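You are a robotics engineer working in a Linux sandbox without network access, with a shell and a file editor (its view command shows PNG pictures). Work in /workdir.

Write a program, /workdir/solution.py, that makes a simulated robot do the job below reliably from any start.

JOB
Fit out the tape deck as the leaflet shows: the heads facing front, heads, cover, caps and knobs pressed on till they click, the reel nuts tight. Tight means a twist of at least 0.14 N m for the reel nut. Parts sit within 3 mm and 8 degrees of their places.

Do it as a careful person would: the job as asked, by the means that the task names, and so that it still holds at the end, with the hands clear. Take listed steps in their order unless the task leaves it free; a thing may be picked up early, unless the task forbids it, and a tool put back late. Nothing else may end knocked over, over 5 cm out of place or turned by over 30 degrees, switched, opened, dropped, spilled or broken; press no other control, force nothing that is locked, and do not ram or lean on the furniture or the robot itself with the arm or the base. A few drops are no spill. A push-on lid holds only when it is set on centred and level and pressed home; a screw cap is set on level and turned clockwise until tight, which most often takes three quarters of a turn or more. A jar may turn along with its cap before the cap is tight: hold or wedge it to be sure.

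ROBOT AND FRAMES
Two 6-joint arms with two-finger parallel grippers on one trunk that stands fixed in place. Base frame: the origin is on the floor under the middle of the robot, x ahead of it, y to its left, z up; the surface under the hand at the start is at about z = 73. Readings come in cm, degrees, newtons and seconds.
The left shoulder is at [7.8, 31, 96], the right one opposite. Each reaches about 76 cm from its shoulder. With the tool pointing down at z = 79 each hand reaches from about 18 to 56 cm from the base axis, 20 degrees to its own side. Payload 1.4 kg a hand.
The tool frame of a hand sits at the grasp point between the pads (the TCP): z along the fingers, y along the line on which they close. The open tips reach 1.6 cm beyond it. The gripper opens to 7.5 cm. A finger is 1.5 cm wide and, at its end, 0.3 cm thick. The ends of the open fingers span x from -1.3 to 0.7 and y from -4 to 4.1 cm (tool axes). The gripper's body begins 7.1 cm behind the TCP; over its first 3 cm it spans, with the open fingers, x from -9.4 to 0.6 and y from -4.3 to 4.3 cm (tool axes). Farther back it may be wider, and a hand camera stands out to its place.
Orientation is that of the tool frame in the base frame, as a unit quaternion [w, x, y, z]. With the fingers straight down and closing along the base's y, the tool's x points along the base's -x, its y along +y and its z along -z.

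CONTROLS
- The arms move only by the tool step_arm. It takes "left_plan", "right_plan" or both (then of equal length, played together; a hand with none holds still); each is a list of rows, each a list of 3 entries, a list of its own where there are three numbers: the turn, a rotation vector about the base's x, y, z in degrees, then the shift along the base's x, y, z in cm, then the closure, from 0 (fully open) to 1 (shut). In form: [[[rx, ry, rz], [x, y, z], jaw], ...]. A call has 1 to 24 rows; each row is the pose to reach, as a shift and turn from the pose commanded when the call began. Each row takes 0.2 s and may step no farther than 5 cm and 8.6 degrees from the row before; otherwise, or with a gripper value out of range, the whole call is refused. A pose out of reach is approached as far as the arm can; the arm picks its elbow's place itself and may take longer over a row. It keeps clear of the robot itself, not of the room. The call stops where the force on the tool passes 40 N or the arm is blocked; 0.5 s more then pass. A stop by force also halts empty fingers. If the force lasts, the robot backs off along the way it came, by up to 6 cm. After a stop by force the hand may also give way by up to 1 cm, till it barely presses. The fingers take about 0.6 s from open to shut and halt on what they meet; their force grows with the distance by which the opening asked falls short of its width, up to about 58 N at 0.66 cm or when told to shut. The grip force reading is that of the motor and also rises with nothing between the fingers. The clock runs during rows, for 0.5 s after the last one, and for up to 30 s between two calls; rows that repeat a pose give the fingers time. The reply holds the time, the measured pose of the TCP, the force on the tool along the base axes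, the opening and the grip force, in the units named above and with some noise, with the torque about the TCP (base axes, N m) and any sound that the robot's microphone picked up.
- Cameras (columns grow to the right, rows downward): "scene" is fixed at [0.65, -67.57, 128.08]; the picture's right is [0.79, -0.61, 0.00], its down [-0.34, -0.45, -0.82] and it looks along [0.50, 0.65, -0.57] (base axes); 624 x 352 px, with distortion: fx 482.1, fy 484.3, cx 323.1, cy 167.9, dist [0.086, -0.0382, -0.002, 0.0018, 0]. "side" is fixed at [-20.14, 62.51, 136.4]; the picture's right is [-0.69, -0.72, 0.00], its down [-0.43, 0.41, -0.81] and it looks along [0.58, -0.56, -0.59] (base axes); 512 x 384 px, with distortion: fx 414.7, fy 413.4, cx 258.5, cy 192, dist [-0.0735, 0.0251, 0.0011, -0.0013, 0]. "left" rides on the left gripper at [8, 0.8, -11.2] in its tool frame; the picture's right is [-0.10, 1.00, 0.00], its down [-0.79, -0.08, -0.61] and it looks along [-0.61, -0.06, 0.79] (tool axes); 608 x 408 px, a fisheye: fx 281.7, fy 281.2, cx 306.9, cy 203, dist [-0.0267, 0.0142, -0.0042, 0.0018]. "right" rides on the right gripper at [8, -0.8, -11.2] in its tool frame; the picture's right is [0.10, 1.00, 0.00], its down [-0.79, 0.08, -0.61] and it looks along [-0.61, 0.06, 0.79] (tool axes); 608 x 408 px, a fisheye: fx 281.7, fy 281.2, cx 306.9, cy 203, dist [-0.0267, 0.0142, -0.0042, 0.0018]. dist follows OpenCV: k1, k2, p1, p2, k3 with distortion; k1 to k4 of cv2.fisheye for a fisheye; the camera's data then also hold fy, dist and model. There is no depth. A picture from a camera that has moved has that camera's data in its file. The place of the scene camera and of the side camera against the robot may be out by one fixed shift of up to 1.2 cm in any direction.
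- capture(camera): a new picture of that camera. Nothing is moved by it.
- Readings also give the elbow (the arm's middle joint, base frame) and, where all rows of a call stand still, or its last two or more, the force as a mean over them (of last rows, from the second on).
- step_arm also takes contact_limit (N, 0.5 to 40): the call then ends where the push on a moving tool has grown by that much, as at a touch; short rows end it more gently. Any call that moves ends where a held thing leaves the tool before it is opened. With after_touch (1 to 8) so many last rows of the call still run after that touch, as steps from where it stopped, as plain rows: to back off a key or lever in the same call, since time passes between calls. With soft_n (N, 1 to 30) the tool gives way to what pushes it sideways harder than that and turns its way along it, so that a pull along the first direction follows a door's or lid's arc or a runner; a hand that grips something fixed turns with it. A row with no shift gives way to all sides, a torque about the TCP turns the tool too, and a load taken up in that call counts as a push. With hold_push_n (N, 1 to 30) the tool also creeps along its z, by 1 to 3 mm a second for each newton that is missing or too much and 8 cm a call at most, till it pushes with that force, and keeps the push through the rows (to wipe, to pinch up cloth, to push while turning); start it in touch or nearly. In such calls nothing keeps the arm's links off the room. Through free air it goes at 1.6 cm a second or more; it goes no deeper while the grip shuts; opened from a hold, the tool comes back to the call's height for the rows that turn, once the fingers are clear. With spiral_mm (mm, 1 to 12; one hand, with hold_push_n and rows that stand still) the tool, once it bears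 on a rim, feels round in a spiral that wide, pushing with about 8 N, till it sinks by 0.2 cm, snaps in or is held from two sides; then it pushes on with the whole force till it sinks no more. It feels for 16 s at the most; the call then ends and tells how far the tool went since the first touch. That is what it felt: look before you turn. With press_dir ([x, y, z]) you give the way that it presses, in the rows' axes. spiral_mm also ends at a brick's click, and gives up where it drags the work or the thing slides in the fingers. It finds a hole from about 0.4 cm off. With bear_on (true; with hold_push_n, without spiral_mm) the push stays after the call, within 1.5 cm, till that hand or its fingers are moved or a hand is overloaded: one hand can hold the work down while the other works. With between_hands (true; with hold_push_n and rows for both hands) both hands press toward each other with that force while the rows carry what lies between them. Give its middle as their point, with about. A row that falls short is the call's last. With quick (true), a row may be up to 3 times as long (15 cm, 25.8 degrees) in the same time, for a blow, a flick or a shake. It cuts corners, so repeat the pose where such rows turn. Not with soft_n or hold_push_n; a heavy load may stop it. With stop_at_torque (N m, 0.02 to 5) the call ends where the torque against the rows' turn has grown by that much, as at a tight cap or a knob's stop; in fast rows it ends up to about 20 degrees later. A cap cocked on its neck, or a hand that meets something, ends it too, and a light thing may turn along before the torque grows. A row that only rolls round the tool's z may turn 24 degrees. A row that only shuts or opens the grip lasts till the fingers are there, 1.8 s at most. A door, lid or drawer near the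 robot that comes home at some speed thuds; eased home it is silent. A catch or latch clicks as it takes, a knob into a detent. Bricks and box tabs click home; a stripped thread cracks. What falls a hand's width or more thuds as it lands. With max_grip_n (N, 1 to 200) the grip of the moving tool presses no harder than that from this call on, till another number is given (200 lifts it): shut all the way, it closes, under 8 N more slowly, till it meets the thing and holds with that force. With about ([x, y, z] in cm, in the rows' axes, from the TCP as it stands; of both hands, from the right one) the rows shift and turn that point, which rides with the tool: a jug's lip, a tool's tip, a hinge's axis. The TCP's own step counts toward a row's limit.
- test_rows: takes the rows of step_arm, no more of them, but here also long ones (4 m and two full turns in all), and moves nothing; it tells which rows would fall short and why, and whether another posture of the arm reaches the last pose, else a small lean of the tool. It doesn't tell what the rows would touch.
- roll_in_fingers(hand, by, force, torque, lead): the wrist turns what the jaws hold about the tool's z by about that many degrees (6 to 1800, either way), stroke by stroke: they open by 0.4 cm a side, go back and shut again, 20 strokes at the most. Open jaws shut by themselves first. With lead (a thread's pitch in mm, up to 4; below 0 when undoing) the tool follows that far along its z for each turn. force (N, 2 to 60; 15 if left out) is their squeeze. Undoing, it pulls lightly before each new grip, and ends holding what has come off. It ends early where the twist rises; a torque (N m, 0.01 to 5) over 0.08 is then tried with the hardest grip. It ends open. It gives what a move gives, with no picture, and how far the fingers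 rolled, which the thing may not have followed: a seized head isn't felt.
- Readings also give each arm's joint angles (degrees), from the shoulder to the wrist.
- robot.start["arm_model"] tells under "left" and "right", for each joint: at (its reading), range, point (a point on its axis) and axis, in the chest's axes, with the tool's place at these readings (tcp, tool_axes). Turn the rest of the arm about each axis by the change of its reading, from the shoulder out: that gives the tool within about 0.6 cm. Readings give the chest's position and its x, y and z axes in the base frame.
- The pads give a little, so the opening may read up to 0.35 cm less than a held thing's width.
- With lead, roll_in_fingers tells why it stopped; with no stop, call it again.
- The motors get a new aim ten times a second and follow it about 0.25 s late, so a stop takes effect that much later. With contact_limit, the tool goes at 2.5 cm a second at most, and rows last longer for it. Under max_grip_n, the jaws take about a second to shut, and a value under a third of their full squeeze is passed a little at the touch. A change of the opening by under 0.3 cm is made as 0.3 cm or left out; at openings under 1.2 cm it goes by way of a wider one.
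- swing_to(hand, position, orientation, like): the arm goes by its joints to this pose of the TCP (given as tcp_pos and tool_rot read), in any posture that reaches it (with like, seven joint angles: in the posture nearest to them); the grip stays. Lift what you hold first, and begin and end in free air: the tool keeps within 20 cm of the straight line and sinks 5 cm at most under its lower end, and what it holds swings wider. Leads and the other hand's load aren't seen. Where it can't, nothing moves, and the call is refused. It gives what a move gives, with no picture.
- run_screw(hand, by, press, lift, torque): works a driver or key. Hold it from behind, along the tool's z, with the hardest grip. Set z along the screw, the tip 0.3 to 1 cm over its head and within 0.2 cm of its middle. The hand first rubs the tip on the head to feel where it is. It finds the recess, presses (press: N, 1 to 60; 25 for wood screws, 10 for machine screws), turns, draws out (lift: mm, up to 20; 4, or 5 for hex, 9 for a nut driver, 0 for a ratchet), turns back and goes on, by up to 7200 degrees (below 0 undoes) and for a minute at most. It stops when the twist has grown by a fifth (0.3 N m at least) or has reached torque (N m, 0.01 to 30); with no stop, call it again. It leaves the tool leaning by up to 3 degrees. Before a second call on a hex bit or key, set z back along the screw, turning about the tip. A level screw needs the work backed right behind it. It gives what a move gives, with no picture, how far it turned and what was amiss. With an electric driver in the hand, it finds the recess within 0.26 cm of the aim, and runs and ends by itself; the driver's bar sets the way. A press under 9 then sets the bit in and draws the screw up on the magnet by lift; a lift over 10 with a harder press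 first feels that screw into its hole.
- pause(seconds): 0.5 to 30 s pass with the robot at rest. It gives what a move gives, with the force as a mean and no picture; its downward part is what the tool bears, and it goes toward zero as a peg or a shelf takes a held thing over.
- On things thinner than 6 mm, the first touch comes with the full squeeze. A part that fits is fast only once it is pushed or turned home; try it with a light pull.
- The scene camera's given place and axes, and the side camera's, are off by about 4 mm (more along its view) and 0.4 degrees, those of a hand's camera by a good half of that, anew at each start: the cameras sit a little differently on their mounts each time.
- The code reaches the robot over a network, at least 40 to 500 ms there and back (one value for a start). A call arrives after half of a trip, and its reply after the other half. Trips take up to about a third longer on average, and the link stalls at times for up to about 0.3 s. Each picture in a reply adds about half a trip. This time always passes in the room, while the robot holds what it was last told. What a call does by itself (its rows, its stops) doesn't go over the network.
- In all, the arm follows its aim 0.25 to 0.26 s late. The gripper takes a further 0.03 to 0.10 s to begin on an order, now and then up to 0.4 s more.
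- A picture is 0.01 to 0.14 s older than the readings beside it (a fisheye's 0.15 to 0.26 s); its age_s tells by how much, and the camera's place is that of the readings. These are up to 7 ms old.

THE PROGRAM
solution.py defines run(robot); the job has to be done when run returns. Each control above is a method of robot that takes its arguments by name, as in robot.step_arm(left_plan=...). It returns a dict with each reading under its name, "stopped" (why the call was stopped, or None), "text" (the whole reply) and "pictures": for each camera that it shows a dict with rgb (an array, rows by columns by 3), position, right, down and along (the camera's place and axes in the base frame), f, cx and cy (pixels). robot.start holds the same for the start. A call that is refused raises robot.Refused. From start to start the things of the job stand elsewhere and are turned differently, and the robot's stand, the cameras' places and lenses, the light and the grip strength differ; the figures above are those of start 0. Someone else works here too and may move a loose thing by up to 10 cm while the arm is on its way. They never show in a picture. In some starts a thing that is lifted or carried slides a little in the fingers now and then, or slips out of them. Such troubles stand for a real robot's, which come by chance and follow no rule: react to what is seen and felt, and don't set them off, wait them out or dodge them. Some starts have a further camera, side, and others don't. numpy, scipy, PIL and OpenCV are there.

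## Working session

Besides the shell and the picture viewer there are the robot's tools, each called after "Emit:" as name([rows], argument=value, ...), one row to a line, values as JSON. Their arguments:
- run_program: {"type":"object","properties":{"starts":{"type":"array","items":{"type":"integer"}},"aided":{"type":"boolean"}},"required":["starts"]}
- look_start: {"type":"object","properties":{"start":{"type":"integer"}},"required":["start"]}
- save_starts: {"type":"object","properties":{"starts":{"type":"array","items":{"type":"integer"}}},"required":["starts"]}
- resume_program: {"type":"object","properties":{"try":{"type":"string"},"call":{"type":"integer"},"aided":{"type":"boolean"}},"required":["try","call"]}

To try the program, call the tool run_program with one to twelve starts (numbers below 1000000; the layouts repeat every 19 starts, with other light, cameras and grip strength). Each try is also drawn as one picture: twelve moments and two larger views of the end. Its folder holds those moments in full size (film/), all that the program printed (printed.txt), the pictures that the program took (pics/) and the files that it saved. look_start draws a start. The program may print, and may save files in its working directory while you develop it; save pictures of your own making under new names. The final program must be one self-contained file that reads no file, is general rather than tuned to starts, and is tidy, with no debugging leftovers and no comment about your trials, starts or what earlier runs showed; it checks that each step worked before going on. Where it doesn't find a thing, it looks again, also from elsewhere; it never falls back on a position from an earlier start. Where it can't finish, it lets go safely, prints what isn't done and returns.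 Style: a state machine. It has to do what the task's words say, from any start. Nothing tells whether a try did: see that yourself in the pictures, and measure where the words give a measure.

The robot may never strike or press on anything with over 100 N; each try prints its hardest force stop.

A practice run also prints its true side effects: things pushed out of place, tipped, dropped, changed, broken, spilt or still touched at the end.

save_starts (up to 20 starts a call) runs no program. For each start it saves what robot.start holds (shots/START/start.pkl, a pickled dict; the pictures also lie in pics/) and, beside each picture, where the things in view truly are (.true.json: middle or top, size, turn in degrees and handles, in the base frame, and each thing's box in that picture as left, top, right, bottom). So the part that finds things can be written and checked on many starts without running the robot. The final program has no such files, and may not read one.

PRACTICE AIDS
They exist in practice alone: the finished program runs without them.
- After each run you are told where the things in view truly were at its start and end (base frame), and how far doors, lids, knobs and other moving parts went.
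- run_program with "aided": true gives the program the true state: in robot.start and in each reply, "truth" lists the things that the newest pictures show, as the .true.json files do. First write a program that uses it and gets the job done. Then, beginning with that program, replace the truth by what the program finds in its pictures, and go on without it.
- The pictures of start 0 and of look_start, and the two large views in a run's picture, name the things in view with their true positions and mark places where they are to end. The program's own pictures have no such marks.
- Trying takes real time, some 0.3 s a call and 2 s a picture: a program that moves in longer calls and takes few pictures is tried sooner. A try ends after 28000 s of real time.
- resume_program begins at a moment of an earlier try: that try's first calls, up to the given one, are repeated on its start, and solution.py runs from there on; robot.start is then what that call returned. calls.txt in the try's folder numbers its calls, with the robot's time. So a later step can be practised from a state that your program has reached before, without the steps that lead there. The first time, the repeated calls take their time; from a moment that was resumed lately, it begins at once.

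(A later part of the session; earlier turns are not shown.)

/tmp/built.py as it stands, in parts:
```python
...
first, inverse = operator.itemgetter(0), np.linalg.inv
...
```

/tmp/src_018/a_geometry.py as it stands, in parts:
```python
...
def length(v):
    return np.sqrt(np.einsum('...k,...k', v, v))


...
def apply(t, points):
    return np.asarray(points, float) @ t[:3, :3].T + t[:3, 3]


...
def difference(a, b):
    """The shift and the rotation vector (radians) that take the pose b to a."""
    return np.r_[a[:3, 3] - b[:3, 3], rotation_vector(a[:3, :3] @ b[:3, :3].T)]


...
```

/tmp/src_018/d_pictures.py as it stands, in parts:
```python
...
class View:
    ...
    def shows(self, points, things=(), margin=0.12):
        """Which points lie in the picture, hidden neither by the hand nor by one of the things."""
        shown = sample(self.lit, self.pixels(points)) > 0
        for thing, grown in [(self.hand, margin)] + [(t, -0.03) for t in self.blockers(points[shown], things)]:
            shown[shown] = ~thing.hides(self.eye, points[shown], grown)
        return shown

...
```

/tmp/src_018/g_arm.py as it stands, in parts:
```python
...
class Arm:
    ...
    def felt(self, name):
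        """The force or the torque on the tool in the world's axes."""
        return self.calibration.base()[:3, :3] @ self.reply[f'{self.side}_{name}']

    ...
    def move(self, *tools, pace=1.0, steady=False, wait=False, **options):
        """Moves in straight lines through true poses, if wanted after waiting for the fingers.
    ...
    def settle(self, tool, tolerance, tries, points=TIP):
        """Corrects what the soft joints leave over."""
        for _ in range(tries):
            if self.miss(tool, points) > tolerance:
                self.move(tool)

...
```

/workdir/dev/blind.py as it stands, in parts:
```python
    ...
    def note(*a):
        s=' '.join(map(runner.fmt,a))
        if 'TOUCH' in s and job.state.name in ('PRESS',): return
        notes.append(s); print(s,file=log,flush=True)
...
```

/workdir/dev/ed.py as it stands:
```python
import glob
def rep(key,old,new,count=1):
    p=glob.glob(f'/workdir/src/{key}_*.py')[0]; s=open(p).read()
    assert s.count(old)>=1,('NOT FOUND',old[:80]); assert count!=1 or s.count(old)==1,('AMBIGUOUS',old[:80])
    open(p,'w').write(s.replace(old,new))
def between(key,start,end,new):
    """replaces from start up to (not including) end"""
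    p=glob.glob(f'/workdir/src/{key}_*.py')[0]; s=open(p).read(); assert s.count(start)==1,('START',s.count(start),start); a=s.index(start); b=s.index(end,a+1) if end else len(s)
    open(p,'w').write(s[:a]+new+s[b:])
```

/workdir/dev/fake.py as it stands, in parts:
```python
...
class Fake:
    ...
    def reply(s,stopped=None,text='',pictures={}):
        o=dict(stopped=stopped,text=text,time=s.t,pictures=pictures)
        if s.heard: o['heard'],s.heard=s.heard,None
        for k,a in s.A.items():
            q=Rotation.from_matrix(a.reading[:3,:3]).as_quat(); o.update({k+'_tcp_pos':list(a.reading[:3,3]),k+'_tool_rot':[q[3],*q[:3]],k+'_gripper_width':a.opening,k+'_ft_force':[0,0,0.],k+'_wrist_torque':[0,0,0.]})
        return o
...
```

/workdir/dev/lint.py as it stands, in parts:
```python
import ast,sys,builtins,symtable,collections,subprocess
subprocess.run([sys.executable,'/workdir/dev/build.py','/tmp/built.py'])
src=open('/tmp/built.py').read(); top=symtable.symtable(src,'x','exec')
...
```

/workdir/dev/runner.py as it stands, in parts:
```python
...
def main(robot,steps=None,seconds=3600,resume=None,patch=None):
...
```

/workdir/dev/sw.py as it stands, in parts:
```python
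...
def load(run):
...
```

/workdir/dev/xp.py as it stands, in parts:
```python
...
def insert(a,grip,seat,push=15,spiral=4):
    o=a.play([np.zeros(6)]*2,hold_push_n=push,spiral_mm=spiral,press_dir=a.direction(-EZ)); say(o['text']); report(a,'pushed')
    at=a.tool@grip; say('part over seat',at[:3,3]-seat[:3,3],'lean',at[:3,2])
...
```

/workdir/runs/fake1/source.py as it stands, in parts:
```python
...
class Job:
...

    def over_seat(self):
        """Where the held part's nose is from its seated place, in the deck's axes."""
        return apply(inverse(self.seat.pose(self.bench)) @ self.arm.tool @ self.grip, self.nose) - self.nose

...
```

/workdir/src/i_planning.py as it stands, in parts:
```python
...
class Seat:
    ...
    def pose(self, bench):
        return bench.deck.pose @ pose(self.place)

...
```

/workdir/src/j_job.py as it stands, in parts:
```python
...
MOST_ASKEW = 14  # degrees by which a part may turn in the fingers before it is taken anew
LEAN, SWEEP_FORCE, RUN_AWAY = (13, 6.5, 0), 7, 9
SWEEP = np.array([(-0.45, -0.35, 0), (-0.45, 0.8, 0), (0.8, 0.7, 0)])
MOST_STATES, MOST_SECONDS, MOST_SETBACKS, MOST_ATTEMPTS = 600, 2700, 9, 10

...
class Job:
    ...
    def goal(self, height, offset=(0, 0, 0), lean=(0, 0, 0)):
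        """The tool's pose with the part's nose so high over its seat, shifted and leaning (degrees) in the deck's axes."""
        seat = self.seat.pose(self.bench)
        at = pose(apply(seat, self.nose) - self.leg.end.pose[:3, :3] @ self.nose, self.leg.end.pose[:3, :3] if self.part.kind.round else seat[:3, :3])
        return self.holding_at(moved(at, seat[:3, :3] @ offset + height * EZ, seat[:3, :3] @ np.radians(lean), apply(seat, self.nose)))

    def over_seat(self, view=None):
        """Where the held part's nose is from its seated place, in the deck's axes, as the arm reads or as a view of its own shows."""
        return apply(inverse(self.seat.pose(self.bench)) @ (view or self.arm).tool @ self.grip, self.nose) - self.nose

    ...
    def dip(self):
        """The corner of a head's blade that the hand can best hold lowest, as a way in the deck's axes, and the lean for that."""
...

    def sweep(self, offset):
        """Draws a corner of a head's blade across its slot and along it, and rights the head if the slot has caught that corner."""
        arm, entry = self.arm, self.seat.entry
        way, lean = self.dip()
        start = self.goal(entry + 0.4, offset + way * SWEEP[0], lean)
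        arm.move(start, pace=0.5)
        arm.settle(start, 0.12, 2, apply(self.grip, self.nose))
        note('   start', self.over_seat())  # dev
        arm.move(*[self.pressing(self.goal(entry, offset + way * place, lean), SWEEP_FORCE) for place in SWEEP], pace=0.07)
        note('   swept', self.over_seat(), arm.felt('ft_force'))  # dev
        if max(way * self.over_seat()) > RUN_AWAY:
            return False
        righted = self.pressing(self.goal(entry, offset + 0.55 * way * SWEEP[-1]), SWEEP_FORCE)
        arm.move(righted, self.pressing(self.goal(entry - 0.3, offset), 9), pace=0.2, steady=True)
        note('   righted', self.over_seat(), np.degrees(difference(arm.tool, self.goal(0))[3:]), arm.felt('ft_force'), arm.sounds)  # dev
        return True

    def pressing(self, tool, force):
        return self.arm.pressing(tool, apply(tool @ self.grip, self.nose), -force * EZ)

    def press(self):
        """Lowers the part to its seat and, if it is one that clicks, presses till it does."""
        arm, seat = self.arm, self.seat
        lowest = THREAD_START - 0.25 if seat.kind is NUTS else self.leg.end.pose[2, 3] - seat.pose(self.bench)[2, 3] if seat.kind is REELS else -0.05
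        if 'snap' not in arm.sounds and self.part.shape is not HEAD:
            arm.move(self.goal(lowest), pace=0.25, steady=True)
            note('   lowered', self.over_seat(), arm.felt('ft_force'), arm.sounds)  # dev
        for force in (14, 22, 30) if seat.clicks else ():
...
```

```bash
cd /workdir; sed -n 295,480p src/j_job.py
```

```text
        flat = slant_of(arm, arm.tool, self.part.centre) > FLAT
        return self.confirm(self.view_of(self.part.centre, 18 + self.part.shape.radius) if flat else [arm.look()])

    def drag(self):
        """Draws a reel table out from beside a reel, with a corner of the shut fingers in its bore."""
        part, before, self.tries = self.part, self.part.centre, self.tries + 1
        arm = min(self.bench.arms, key=lambda a: length(a.foot - before))
        tool = self.hover_over(arm, apply(part.pose, part.shape.high[2] * EZ), self.pull)
        if not self.confirm([arm.look()]):
            return State.FIND
        tool = pose((part.centre - before) * (1, 1, 0)) @ tool
        arm.move(pose(0.5 * EZ) @ tool, pace=0.4)
        arm.settle(pose(0.5 * EZ) @ tool, 0.12, 2)
        arm.move(pose(-0.6 * EZ) @ tool, pose(self.pull - 0.6 * EZ) @ tool, pace=0.15)
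        note('   dragged', self.pull, apply(arm.tool, LOWEST_CORNERS[0]) - apply(tool, LOWEST_CORNERS[0]), arm.felt('ft_force'), arm.sounds)  # dev
        part.pose = pose((arm.tool - tool)[:3, 3] * (1, 1, 0)) @ part.pose
        self.shift(arm, [RISE * EZ], pace=0.4)
        return State.PLAN if self.still_there(arm) else State.FIND

    def pick(self):
        arm, part, stop, grasp = self.arm, self.part, self.leg.start, self.leg.grasp
        planned, above = part.pose, pose(stop.empty_way[-1]) @ stop.tool
        low = slant_of(arm, above, part.centre) > FLAT or part.kind is REELS
        if low and not self.confirm(self.view_of(part.centre, 20 + part.shape.radius)):
            return State.FIND
        arm.set_opening(stop.opening)
        self.travel(arm, part.pose @ inverse(planned) @ above)
        view = arm.look()
        if not low and not self.confirm([view]):
            return State.FIND
        motion = part.pose @ inverse(planned)
        if length(difference(part.pose, planned) * (1, 1, 1, 3, 3, 3)) > 0.5:
            return State.PLAN
        tool, at = motion @ stop.tool, motion @ stop.pose
        way = [pose(step) @ tool for step in [*stop.empty_way[-2::-1], 0.45 * stop.empty_way[0]]]
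        arm.move(*way, pace=0.5)
        arm.settle(way[-1], 0.2, 1)
        arm.move(tool, pace=0.25)
        note('   down', apply(arm.tool, TIP) - apply(tool, TIP), arm.felt('ft_force'), arm.reply['stopped'])  # dev
        if arm.miss(tool, TIP) < 0.6:
            arm.settle(tool, 0.15, 2)
        if arm.miss(tool, TIP) < 0.4:
            grip = inverse(arm.tool) @ at
            arm.open_to(0, max_grip_n=10 if part.kind is REELS else self.squeeze())
            note('   shut', arm.opening, grasp.width, apply(arm.tool, TIP) - apply(tool, TIP))  # dev
            if -0.25 - 0.08 * grasp.width < arm.opening - grasp.width < (0.6 if part.kind is REELS else 0.2):
                return self.lift(grip)
        self.shunned.append(stop.tool)
        arm.open_to(stop.opening)
        self.shift(arm, stop.empty_way, pace=0.5)
        self.lose(part, part.centre)
        raise Trouble(f'the fingers did not get hold of the {part.name}')

    def squeeze(self):
        return 200 if self.part.shape in (HEAD, REEL) else 40 if self.seat.clicks else 25

    def lift(self, grip):
        """Takes the part up, with its pose in the fingers as they have centred and squared it."""
        arm, part, nominal = self.arm, self.part, inverse(self.leg.grasp.tool)
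        grip = moved(grip, spin=rotation_vector(align(grip[:3, :3] @ self.leg.grasp.tool[:3, 1], EY)), about=apply(grip, part.shape.centre))
        self.grip = pose(EY * (apply(nominal, part.shape.centre) - apply(grip, part.shape.centre))) @ grip
        self.bench.parts.remove(part)
        self.watcher, self.attempts, self.dipped = None, 0, []
        from_below = slant_of(arm, arm.tool, part.centre) > 85
        if part.kind is not REELS and not from_below:
            self.fit_grip(arm.picture(), 0.15, 0.03)
        self.shift(arm, self.leg.start.loaded_way, pace=0.4, max_grip_n=self.squeeze())
        self.feel_grip()
        if part.kind is not REELS and from_below:
            self.fit_grip(arm.picture(), 0.1, 0.3, 0.8)
        return State.ENTER if self.leg.end.site.seat else State.PUT_DOWN

    def fit_grip(self, view, level, upright, slide=0.0):
        """Fits the part's pose in the fingers to the hand's own view, given how far it may be off level, upright and sliding down."""
        shape, own, down = self.part.shape, view.in_hand(), unit(-view.tool[2, :3] * (1, 0, 1))
        ahead, things = cross(EY, down), [Thing(t.name, t.shape, inverse(view.tool) @ t.pose) for t in self.others()]

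        def best_shift(grip, level, rise, step):
            shifts = grid(spread(-level, level, step), spread(-rise, slide, step)).reshape(-1, 2) @ (ahead, down)
            scores = support(shape, grip, [own], things, shifts, 0.7) - 0.05 * length(shifts)
            return scores.max(), grip, shifts[np.argmax(scores)]

        score, grip, shift = best_shift(self.grip, level, upright * (upright > 0.1), 0.05)
        if score < 0.27 and shape is not REEL:
            pitched = [moved(grip, spin=pitch * DEGREE * EY, about=apply(grip, shape.centre)) for pitch in range(-70, 71, 7)]
            score, grip, shift = max((max(1.5 * score + 0.05, 0.3), grip, shift), *[best_shift(at, 0.4, 0.4, 0.1) for at in pitched], key=first)
            note('   pitched', score, np.degrees(difference(grip, self.grip)[4]), shift)  # dev
        leaning = self.leg.start.pose[2, :3].max() < 0.995
        freedom = freedom_of([level * ahead, upright * down, 0.02 * EY], [(3 if leaning else 1) * EY])
        grip = refine(shape, pose(shift) @ grip, [own], freedom, things, expected=pose(shift - (shift @ ahead).clip(-level, level) * ahead) @ grip)
        note('   grip', (grip[:3, 3] - self.grip[:3, 3]) @ np.array([ahead, EY, down]).T, np.degrees(difference(grip, self.grip)[4]), support(shape, grip, [own], things))  # dev
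        if support(shape, grip, [own], things)[0] > 0.12:
            self.grip = grip

    def askew(self):
        """Whether the part has turned too far in the fingers."""
        return angle_between(self.grip[:3, 2], self.leg.grasp.tool[2, :3]) > MOST_ASKEW

    def holding_at(self, at):
        """The tool's pose that has the held part at a pose or, where the hand has to keep the planned axes, at least its nose."""
        tool = at @ inverse(self.grip)
        if self.part.kind is REELS or self.askew() or not np.isfinite(strain(self.arm, tool)[0]):
            axes = (at @ self.leg.grasp.tool)[:3, :3]
            return pose(apply(at, self.nose) - axes @ apply(self.grip, self.nose), axes)
        return tool

    def let_go(self, stop):
        arm = self.arm
        self.part.pose, self.grip, self.watcher = arm.tool @ self.grip, None, None
        self.bench.parts.append(self.part)
        arm.open_to(stop.opening)
        self.shift(arm, stop.empty_way, pace=0.4)

    def put_down(self, stop=None):
        """Sets the part down to take it anew."""
        arm, stop = self.arm, stop or self.leg.end
        self.travel(arm, self.holding_at(pose(stop.loaded_way[-1]) @ stop.pose))
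        self.fit_grip(arm.look(self.held()), 0.04, 0.08, 1.0)
        arm.move(self.holding_at(pose(0.3 * stop.loaded_way[0]) @ stop.pose), pace=0.5)
        arm.move(self.holding_at(pose(-0.12 * EZ) @ stop.pose), pace=0.2)
        self.feel_grip()
        self.let_go(stop)
        self.part.pose = stop.pose
        return State.PLAN if self.still_there(arm) else State.FIND

    # ------------------------------------------------------------------------------------------ fitting

    @property
    def nose(self):
        """The point of the part that goes first onto its post or into its slot."""
        return self.part.shape.low[2] * EZ

    def goal(self, height, offset=(0, 0, 0), lean=(0, 0, 0)):
        """The tool's pose with the part's nose so high over its seat, shifted and leaning (degrees) in the deck's axes."""
        seat = self.seat.pose(self.bench)
        at = pose(apply(seat, self.nose) - self.leg.end.pose[:3, :3] @ self.nose, self.leg.end.pose[:3, :3] if self.part.kind.round else seat[:3, :3])
        return self.holding_at(moved(at, seat[:3, :3] @ offset + height * EZ, seat[:3, :3] @ np.radians(lean), apply(seat, self.nose)))

    def over_seat(self, view=None):
        """Where the held part's nose is from its seated place, in the deck's axes, as the arm reads or as a view of its own shows."""
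        return apply(inverse(self.seat.pose(self.bench)) @ (view or self.arm).tool @ self.grip, self.nose) - self.nose

    def post_watcher(self):
        """Brings the other hand's camera to where it sees the held part from above."""
        other = next(arm for arm in self.bench.arms if arm is not self.arm)
        place = apply(self.arm.tool @ self.grip, self.part.shape.high[2] * EZ) + 0.1 * EZ
        tool = viewpoint(other, place, 19 + 0.5 * self.part.shape.radius, screens=[Thing('hand', hand_at(self.arm.opening, True), self.arm.tool)])
        if tool is not None:
            other.set_opening(FULL_OPENING)
            self.travel(other, tool)
            self.watcher = other
        note('   watcher', tool is not None)  # dev

    def sight_held(self, resting=False):
        """Learns from a picture where the held part is over the deck. If it rests on top of its post or slot, its height is known."""
        arm, shape = self.arm, self.part.shape
        hand = [Thing('hand', hand_at(arm.opening, True), arm.tool)] * bool(self.watcher)
        view = (self.watcher or arm).look(self.held() + hand, loaded=resting and not self.watcher)
        if view.placed:
            tool, things = arm.tool if self.watcher else view.tool, self.others() + hand
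            at = believed = tool @ self.grip
            if resting:
                at = pose(EZ * (apply(self.seat.pose(self.bench), self.nose)[2] + self.seat.entry - apply(at, self.nose)[2])) @ at
            shifts = grid(*[spread(-0.6, 0.6, 0.06)] * 2, (0,)).reshape(-1, 3)
            best = shifts[np.argmax(support(shape, at, [view], things, shifts, 1.0) - 0.1 * length(shifts))]
            freedom = freedom_of(np.diag([0.2, 0.2, 0.02 if resting else 0.15]), np.diag([1.5, 1.5, 0.0 if self.part.kind.round else 0.5]))
            at = refine(shape, pose(best) @ at, [view], freedom, things, expected=at)
            note('   held', resting, apply(at, self.nose) - apply(believed, self.nose), np.degrees(difference(at, believed)[3:]), support(shape, at, [view], things))  # dev
            if support(shape, at, [view], things)[0] > 0.15:
                self.grip = inverse(tool) @ (pose(EZ * (believed[2, 3] - at[2, 3])) @ at if self.watcher else at)

    def enter(self):
        """Looks at the part over its place and makes an attempt to get it onto its post or into its slot."""
        arm, seat = self.arm, self.seat
        slant = slant_of(arm, self.goal(seat.entry), seat.pose(self.bench)[:3, 3])
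        among_posts = slant > FLAT + 8
        hover = self.goal(seat.entry + (3.0 if among_posts else 1.1))
        if self.attempts:
            arm.move(self.goal(seat.entry + 1.0), hover, pace=0.5, steady=True)
        else:
            self.travel(arm, hover)
        self.attempts, arm.sounds = self.attempts + 1, ''
        if self.attempts > MOST_ATTEMPTS:
            self.shunned.append(self.leg.end.tool)
            raise Trouble(f'the {self.part.name} would not go into its place')
        self.fit_grip(arm.look(self.held()), 0.04, 0.08, 1.0)
```

```bash
cd /workdir; cat > /tmp/t.py <<'E'
import pickle,numpy as np
A={**pickle.load(open('/tmp/a.pkl','rb')),**pickle.load(open('/tmp/b.pkl','rb'))}
import collections
T=collections.defaultdict(list)
for s,L in A.items():
    row=[]
    for a in L:
        if 'V' in a and 'swept' in a and 'righted' in a:
            V=a['V']; hit=V[2]<0.57 and np.hypot(*V[:2])<0.27
            S=a['swept'][0][:2]*a['way']
            cat='stall' if S[1]<-0.15 or S[0]<-0.1 else 'over' if S[1]>0.35 or S[0]>0.5 else 'caught'
            T[a['v'],cat].append(hit); T['all',cat].append(hit); T[a['v'],'all'].append(hit); T['way',tuple(a['way']),cat].append(hit)
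            row.append(hit)
    print(s,L[-1]['plan'][-70:],sum(row),len(row))
for k in sorted(T,key=str): print(k,sum(T[k]),len(T[k]))
E
python /tmp/t.py; grep -n "HEAD\b" src/b_shapes.py src/e_scene.py | head -20
```

```text
1007 an play head 3.10 ((left 1.96 h90 t-0 c0.0 [-34. -11.] h90 t-0 c0.2 )) 16 19
1008 an play head 3.00 ((left 1.96 h90 t10 c0.0 [-34. -11.] h90 t10 c0.2 )) 9 19
1009  erase head 5.70 ((left 1.97 h30 t70 c0.0 [-13.  10.] h-0 t-20 c0.3 )) 12 19
1011 an play head 3.10 ((left 1.96 h90 t20 c0.0 [-34. -11.] h90 t20 c0.3 )) 9 19
1015 lan play head 5.20 ((left 1.97 h2 t10 c0.1 [-34. -11.] h91 t10 c0.3 )) 12 19
1017 an play head 3.70 ((left 1.96 h92 t20 c0.0 [-34. -11.] h90 t20 c0.3 )) 8 19
1018 play head 6.70 ((right 1.97 h31 t-50 c0.7 [ 14. -11.] h180 t40 c0.0 )) 11 19
1019 an play head 6.70 ((right 1.97 h30 t-50 c0.7 [12. -7.] h86 t40 c0.0 )) 6 19
1020 record head 5.90 ((left 1.97 h61 t70 c0.0 [-14.  10.] h-0 t-20 c0.3 )) 10 19
1022 an play head 2.90 ((left 1.96 h89 t10 c0.0 [-34. -11.] h90 t10 c0.2 )) 11 19
1024 an play head 4.10 ((left 1.96 h89 t40 c0.2 [-34. -11.] h90 t40 c0.4 )) 6 19
1025 n play head 5.70 ((left 1.97 h62 t70 c0.0 [-14.  10.] h-0 t-20 c0.3 )) 15 38
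('all', 'caught') 112 161
('all', 'over') 8 34
('all', 'stall') 5 52
('way', (np.int64(-1), np.int64(-1)), 'caught') 46 70
('way', (np.int64(-1), np.int64(-1)), 'over') 4 5
('way', (np.int64(-1), np.int64(-1)), 'stall') 2 11
('way', (np.int64(-1), np.int64(1)), 'caught') 25 34
('way', (np.int64(-1), np.int64(1)), 'over') 0 3
('way', (np.int64(-1), np.int64(1)), 'stall') 3 30
('way', (np.int64(1), np.int64(-1)), 'caught') 29 38
('way', (np.int64(1), np.int64(-1)), 'over') 3 23
('way', (np.int64(1), np.int64(-1)), 'stall') 0 5
('way', (np.int64(1), np.int64(1)), 'caught') 12 19
('way', (np.int64(1), np.int64(1)), 'over') 1 3
('way', (np.int64(1), np.int64(1)), 'stall') 0 6
(0, 'all') 35 62
(0, 'caught') 31 35
(0, 'over') 2 6
(0, 'stall') 2 21
(1, 'all') 26 61
(1, 'caught') 23 42
(1, 'over') 2 10
(1, 'stall') 1 9
(2, 'all') 34 63
(2, 'caught') 30 46
(2, 'over') 3 10
(2, 'stall') 1 7
(3, 'all') 30 61
(3, 'caught') 28 38
(3, 'over') 1 8
(3, 'stall') 1 15
src/e_scene.py:30:HEAD = Shape(drums=[(0.93, 0.15, 1.8, 0, -0.26)], blocks=[(-0.98, 0.98, -0.78, 0.78, 0, 1.96), (-0.6, 0.6, -0.2, 0.2, -0.65, 0)])
src/e_scene.py:97:HEADS = [Kind(f'{name} head', HEAD, [colour] * (name != 'erase'), head_spots(colour), 1, (-EX, EX, EY, EZ, -EY),
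```

```bash
cd /workdir; cat > /tmp/t.py <<'E'
import pickle,numpy as np
A={**pickle.load(open('/tmp/a.pkl','rb')),**pickle.load(open('/tmp/b.pkl','rb'))}
for s,L in A.items():
    H=[];M=[]
    for a in L:
        if 'V' in a and 'swept' in a and 'righted' in a:
            V=a['V']; hit=V[2]<0.57 and np.hypot(*V[:2])<0.27
            R=a['righted'][0]
            (H if hit else M).append('%.2f/%.2f%s'%(R[2],np.hypot(*R[:2]),'*'*a['snap']))
    print(s,'hit ',' '.join(sorted(H)).replace('0.','.')); print('     miss',' '.join(sorted(M)).replace('0.','.'))
E
python /tmp/t.py; grep -n "Seat(" src/*.py | head -20
```

```text
1007 hit  .12/.02 .12/.16 .13/.00 .13/.11 .18/.07 .21/.13 .22/.08 .22/.13 .24/.08 .26/.08 .29/.10 .30/.17 .30/.18 .31/.05 .32/.10 .37/.02
     miss .41/.55 .42/.30 .44/.41
1008 hit  .10/.05 .11/.02 .18/.09 .23/.09 .23/.29 .26/.16 .29/.04 .31/.05 .40/.05
     miss .32/.62 .34/.35 .34/.47 .35/.43 .37/.40 .37/.47 .38/.48 .43/.48 .44/.15 .44/.31
1009 hit  .03/.07 .08/.12 .11/.15 .15/.07 .18/.04 .18/.09 .25/.05 .26/.22 .29/.25 .30/.06 .30/.16 .41/.06
     miss .27/.20 .27/.27 .32/.54 .35/.42 .37/.39 .37/.46 .40/.15
1011 hit  .10/.10 .10/.19 .12/.15 .23/.12 .24/.16 .25/.16 .28/.12 .30/.09 .33/.19
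     miss .34/.59 .35/.62 .35/.73 .36/.55 .39/.54 .40/.74 .41/.37 .42/.34 .42/.35 .43/.37
1015 hit  -.02/.27 .01/.31 .04/.15 .05/.26 .11/.12 .13/.11 .13/.14 .13/.17 .13/.18 .13/.26 .24/.13 .26/.17
     miss .24/.51 .25/.32 .26/.73 .27/.87 .28/.73 .31/.48 .31/.79
1017 hit  .08/.16 .12/.13 .13/.11 .18/.20 .21/.18 .22/.05 .23/.13 .24/.04
     miss .35/.52 .40/.13 .40/.47 .42/.47 .42/.48 .42/.61 .45/.45 .48/.64 .54/.25 .54/.46 .54/.48
1018 hit  .02/.14 .02/.16 .11/.13 .12/.16 .14/.12 .16/.08 .17/.10 .19/.06 .20/.16 .23/.15 .27/.14
     miss .24/.11 .28/.13 .35/.40 .36/.42 .37/.44 .40/.56 .42/.17 .45/.59
1019 hit  .29/.15 .30/.09 .32/.01 .32/.03 .33/.09 .34/.14
     miss .41/.30 .41/.46 .42/.31 .43/.55 .44/.35 .45/.26 .45/.35 .45/.42 .46/.44 .47/.51 .47/.53 .47/.55 .49/.58
1020 hit  .21/.06 .24/.08 .25/.01 .26/.08 .27/.06 .27/.12 .34/.05 .35/.03 .35/.11 .41/.03
     miss .36/.04 .39/.07 .40/.05 .44/.04 .52/.22 .53/.51 .56/.13 .62/.20 .67/.24
1022 hit  .16/.19 .20/.21 .22/.17 .22/.18 .23/.06 .23/.17 .24/.14 .25/.17 .28/.12 .28/.16 .33/.17
     miss .34/.55 .35/.65 .37/.39 .37/.59 .39/.77 .40/.27 .40/.28 .54/.33
1024 hit  -.06/.10 .05/.15 .08/.12 .11/.13 .14/.20 .25/.21
     miss -.01/.15 .24/.07 .24/.20 .24/.46 .26/.31 .28/.44 .28/.47 .30/.22 .31/.16 .33/.08 .34/.40 .37/.13 .41/.29
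1025 hit  .01/.19 .02/.03 .06/.02 .08/.06 .10/.09 .11/.03 .11/.05 .12/.04 .12/.20 .13/.06 .21/.03 .22/.07 .23/.07 .27/.22 .33/.06
     miss -.03/.24 -.09/.97 -.15/1.02 -.16/1.03 -.25/1.07 -.28/.72 -.40/1.01 -.41/1.03 .09/.23 .15/.09 .15/.31 .23/.40 .23/.56 .27/.31 .28/.44 .29/.29 .31/.27 .31/.42 .35/.10 .35/.14 .40/.21 .44/.05 .51/.06
src/i_planning.py:416:    return [[Seat(kind.name, kind, (*slot, 0.8), 0.65, True) for kind, slot in zip(HEADS, SLOTS)],
src/i_planning.py:417:            [Seat('capstan sleeve', SLEEVES, (*CAPSTAN, 0.4), 1.8)],
src/i_planning.py:418:            [Seat(f'{name} roller', PINCH_ROLLERS if name == 'pinch' else GUIDE_ROLLERS, (*post, 0.3 if name == 'pinch' else 0.4), 2.8)
src/i_planning.py:420:            [Seat(f'cap of the {name} roller', CAPS, (*post, 2.05), 1.15, True) for name, post in roller_posts.items()],
src/i_planning.py:421:            [Seat('head cover', COVERS, (*SLOTS[1], 0), 1.8, True)],
src/i_planning.py:422:            [Seat(f'knob {k + 1}', KNOBS, (*post, 0.4), 1.1, True) for k, post in enumerate(KNOB_POSTS)],
src/i_planning.py:423:            [Seat(f'{side} reel table', REEL_TABLES, (*at, 0.3), 4.4) for side, at in zip(sides, SPINDLES)],
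src/i_planning.py:424:            [Seat(f'{name} reel', REELS, (*at, 1.9), 2.8) for name, at in zip(('full', 'empty'), SPINDLES)],
src/i_planning.py:425:            [Seat(f'{side} reel nut', NUTS, (*at, 3.1), 1.6) for side, at in zip(sides, SPINDLES)]]
```

```bash
cd /workdir; cat > /tmp/e.py <<'E'
import sys; sys.path.insert(0,'/workdir/dev')
from ed import *
rep('j','''LEAN, SWEEP_FORCE, RUN_AWAY = (13, 6.5, 0), 7, 9
SWEEP = np.array([(-0.45, -0.35, 0), (-0.45, 0.8, 0), (0.8, 0.7, 0)])
''','''LEAN, SWEEP_FORCE = (7.5, 3.5, 0), 7  # degrees about x and y, and N, with which a head feels for its slot
''')
s=open('/workdir/src/j_job.py').read()
a=s.index('    def sweep(self, offset):'); b=s.index('    def pressing(self, tool, force):')
s=s[:a]+'''    def sweep(self, offset):
        """Draws a corner of a head's blade across its slot and along it, rights the head, and tells whether the slot has caught it."""
        arm, entry = self.arm, self.seat.entry
        (way, lean), place = self.dip(), np.array([-0.45, -0.35, 0])
        start = self.goal(entry + 0.4, offset + way * place, lean)
        arm.move(start, pace=0.5)
        arm.settle(start, 0.12, 2, apply(self.grip, self.nose))
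        note('   start', self.over_seat())  # dev
        landing = [self.pressing(self.goal(entry, offset + way * place, lean), SWEEP_FORCE)]
        for axis in (1, 0):
            for beyond in (0.8, 1.15, 1.5):  # friction holds the hand back by an unknown way
                place[axis] = beyond
                aim = self.pressing(self.goal(entry, offset + way * place, lean), SWEEP_FORCE)
                free, landing = arm.move(*landing, aim, pace=0.07, steady=not landing), []
                note('   swept', axis, beyond, way * (self.over_seat() - offset), self.over_seat()[2], arm.felt('ft_force'), arm.reply['stopped'])  # dev
                come = (way * (self.over_seat() - offset))[axis]
                if not free or come > 0.6:
                    return False
                if come > -0.13:
                    break
            place[axis] -= 0.1
        righted = self.pressing(self.goal(entry, offset + 0.4 * way), SWEEP_FORCE)
        arm.move(righted, self.pressing(self.goal(entry - 0.3, offset), 9), pace=0.2, steady=True)
        note('   righted', self.over_seat(), np.degrees(difference(arm.tool, self.goal(0))[3:]), arm.felt('ft_force'), arm.sounds)  # dev
        return 'snap' in arm.sounds or length((self.over_seat() - offset)[:2]) < 0.35 and self.over_seat()[2] < entry - 0.18

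'''+s[b:]
open('/workdir/src/j_job.py','w').write(s)
rep('j','''    def over_seat(self, view=None):
        """Where the held part's nose is from its seated place, in the deck's axes, as the arm reads or as a view of its own shows."""
        return apply(inverse(self.seat.pose(self.bench)) @ (view or self.arm).tool @ self.grip, self.nose) - self.nose''','''    def over_seat(self):
        """Where the held part's nose is from its seated place, in the deck's axes."""
        return apply(inverse(self.seat.pose(self.bench)) @ self.arm.tool @ self.grip, self.nose) - self.nose''')
E
grep -n "over_seat(v" src/*.py; python /tmp/e.py; python dev/lint.py | head -20; cd dev; time timeout 500 python blind.py s 1 3 2>&1 | tail -5
```

```text
/tmp/built.py 2513 lines; longest 166
unused globals []
unused attrs ['check', 'recover', 'orient', 'choose', 'drag', 'plan', 'press', 'tighten', 'release', 'pick', 'push_home', 'enter', 'felt']
unknown self attrs {'USUAL', 'SCATTER', 'DOUBT', 'HEIGHTS', 'STEP'}
   FAKE TOUCH left deck -0.26 
   FAKE TOUCH left erase head -0.25 
   FAKE TOUCH left deck -0.26 
   !! TROUBLE Trouble('the record head would not go into its place') 
   !! TROUBLE Trouble('the fingers did not get hold of the record head')
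real	0m45.717s
user	0m45.441s
sys	0m0.136s
```

```bash
cd /workdir; cat > solution.py <<'E'
import sys; sys.path.insert(0,'/workdir/dev')
import runner
def run(robot): runner.main(robot,None,4300)
E
df -h /workdir | tail -1; free -g | head -2
```

```text
/dev/vda        252G  7.1G   75G   9% /
               total        used        free      shared  buff/cache   available
Mem:               3           0           3           0           0           3
```

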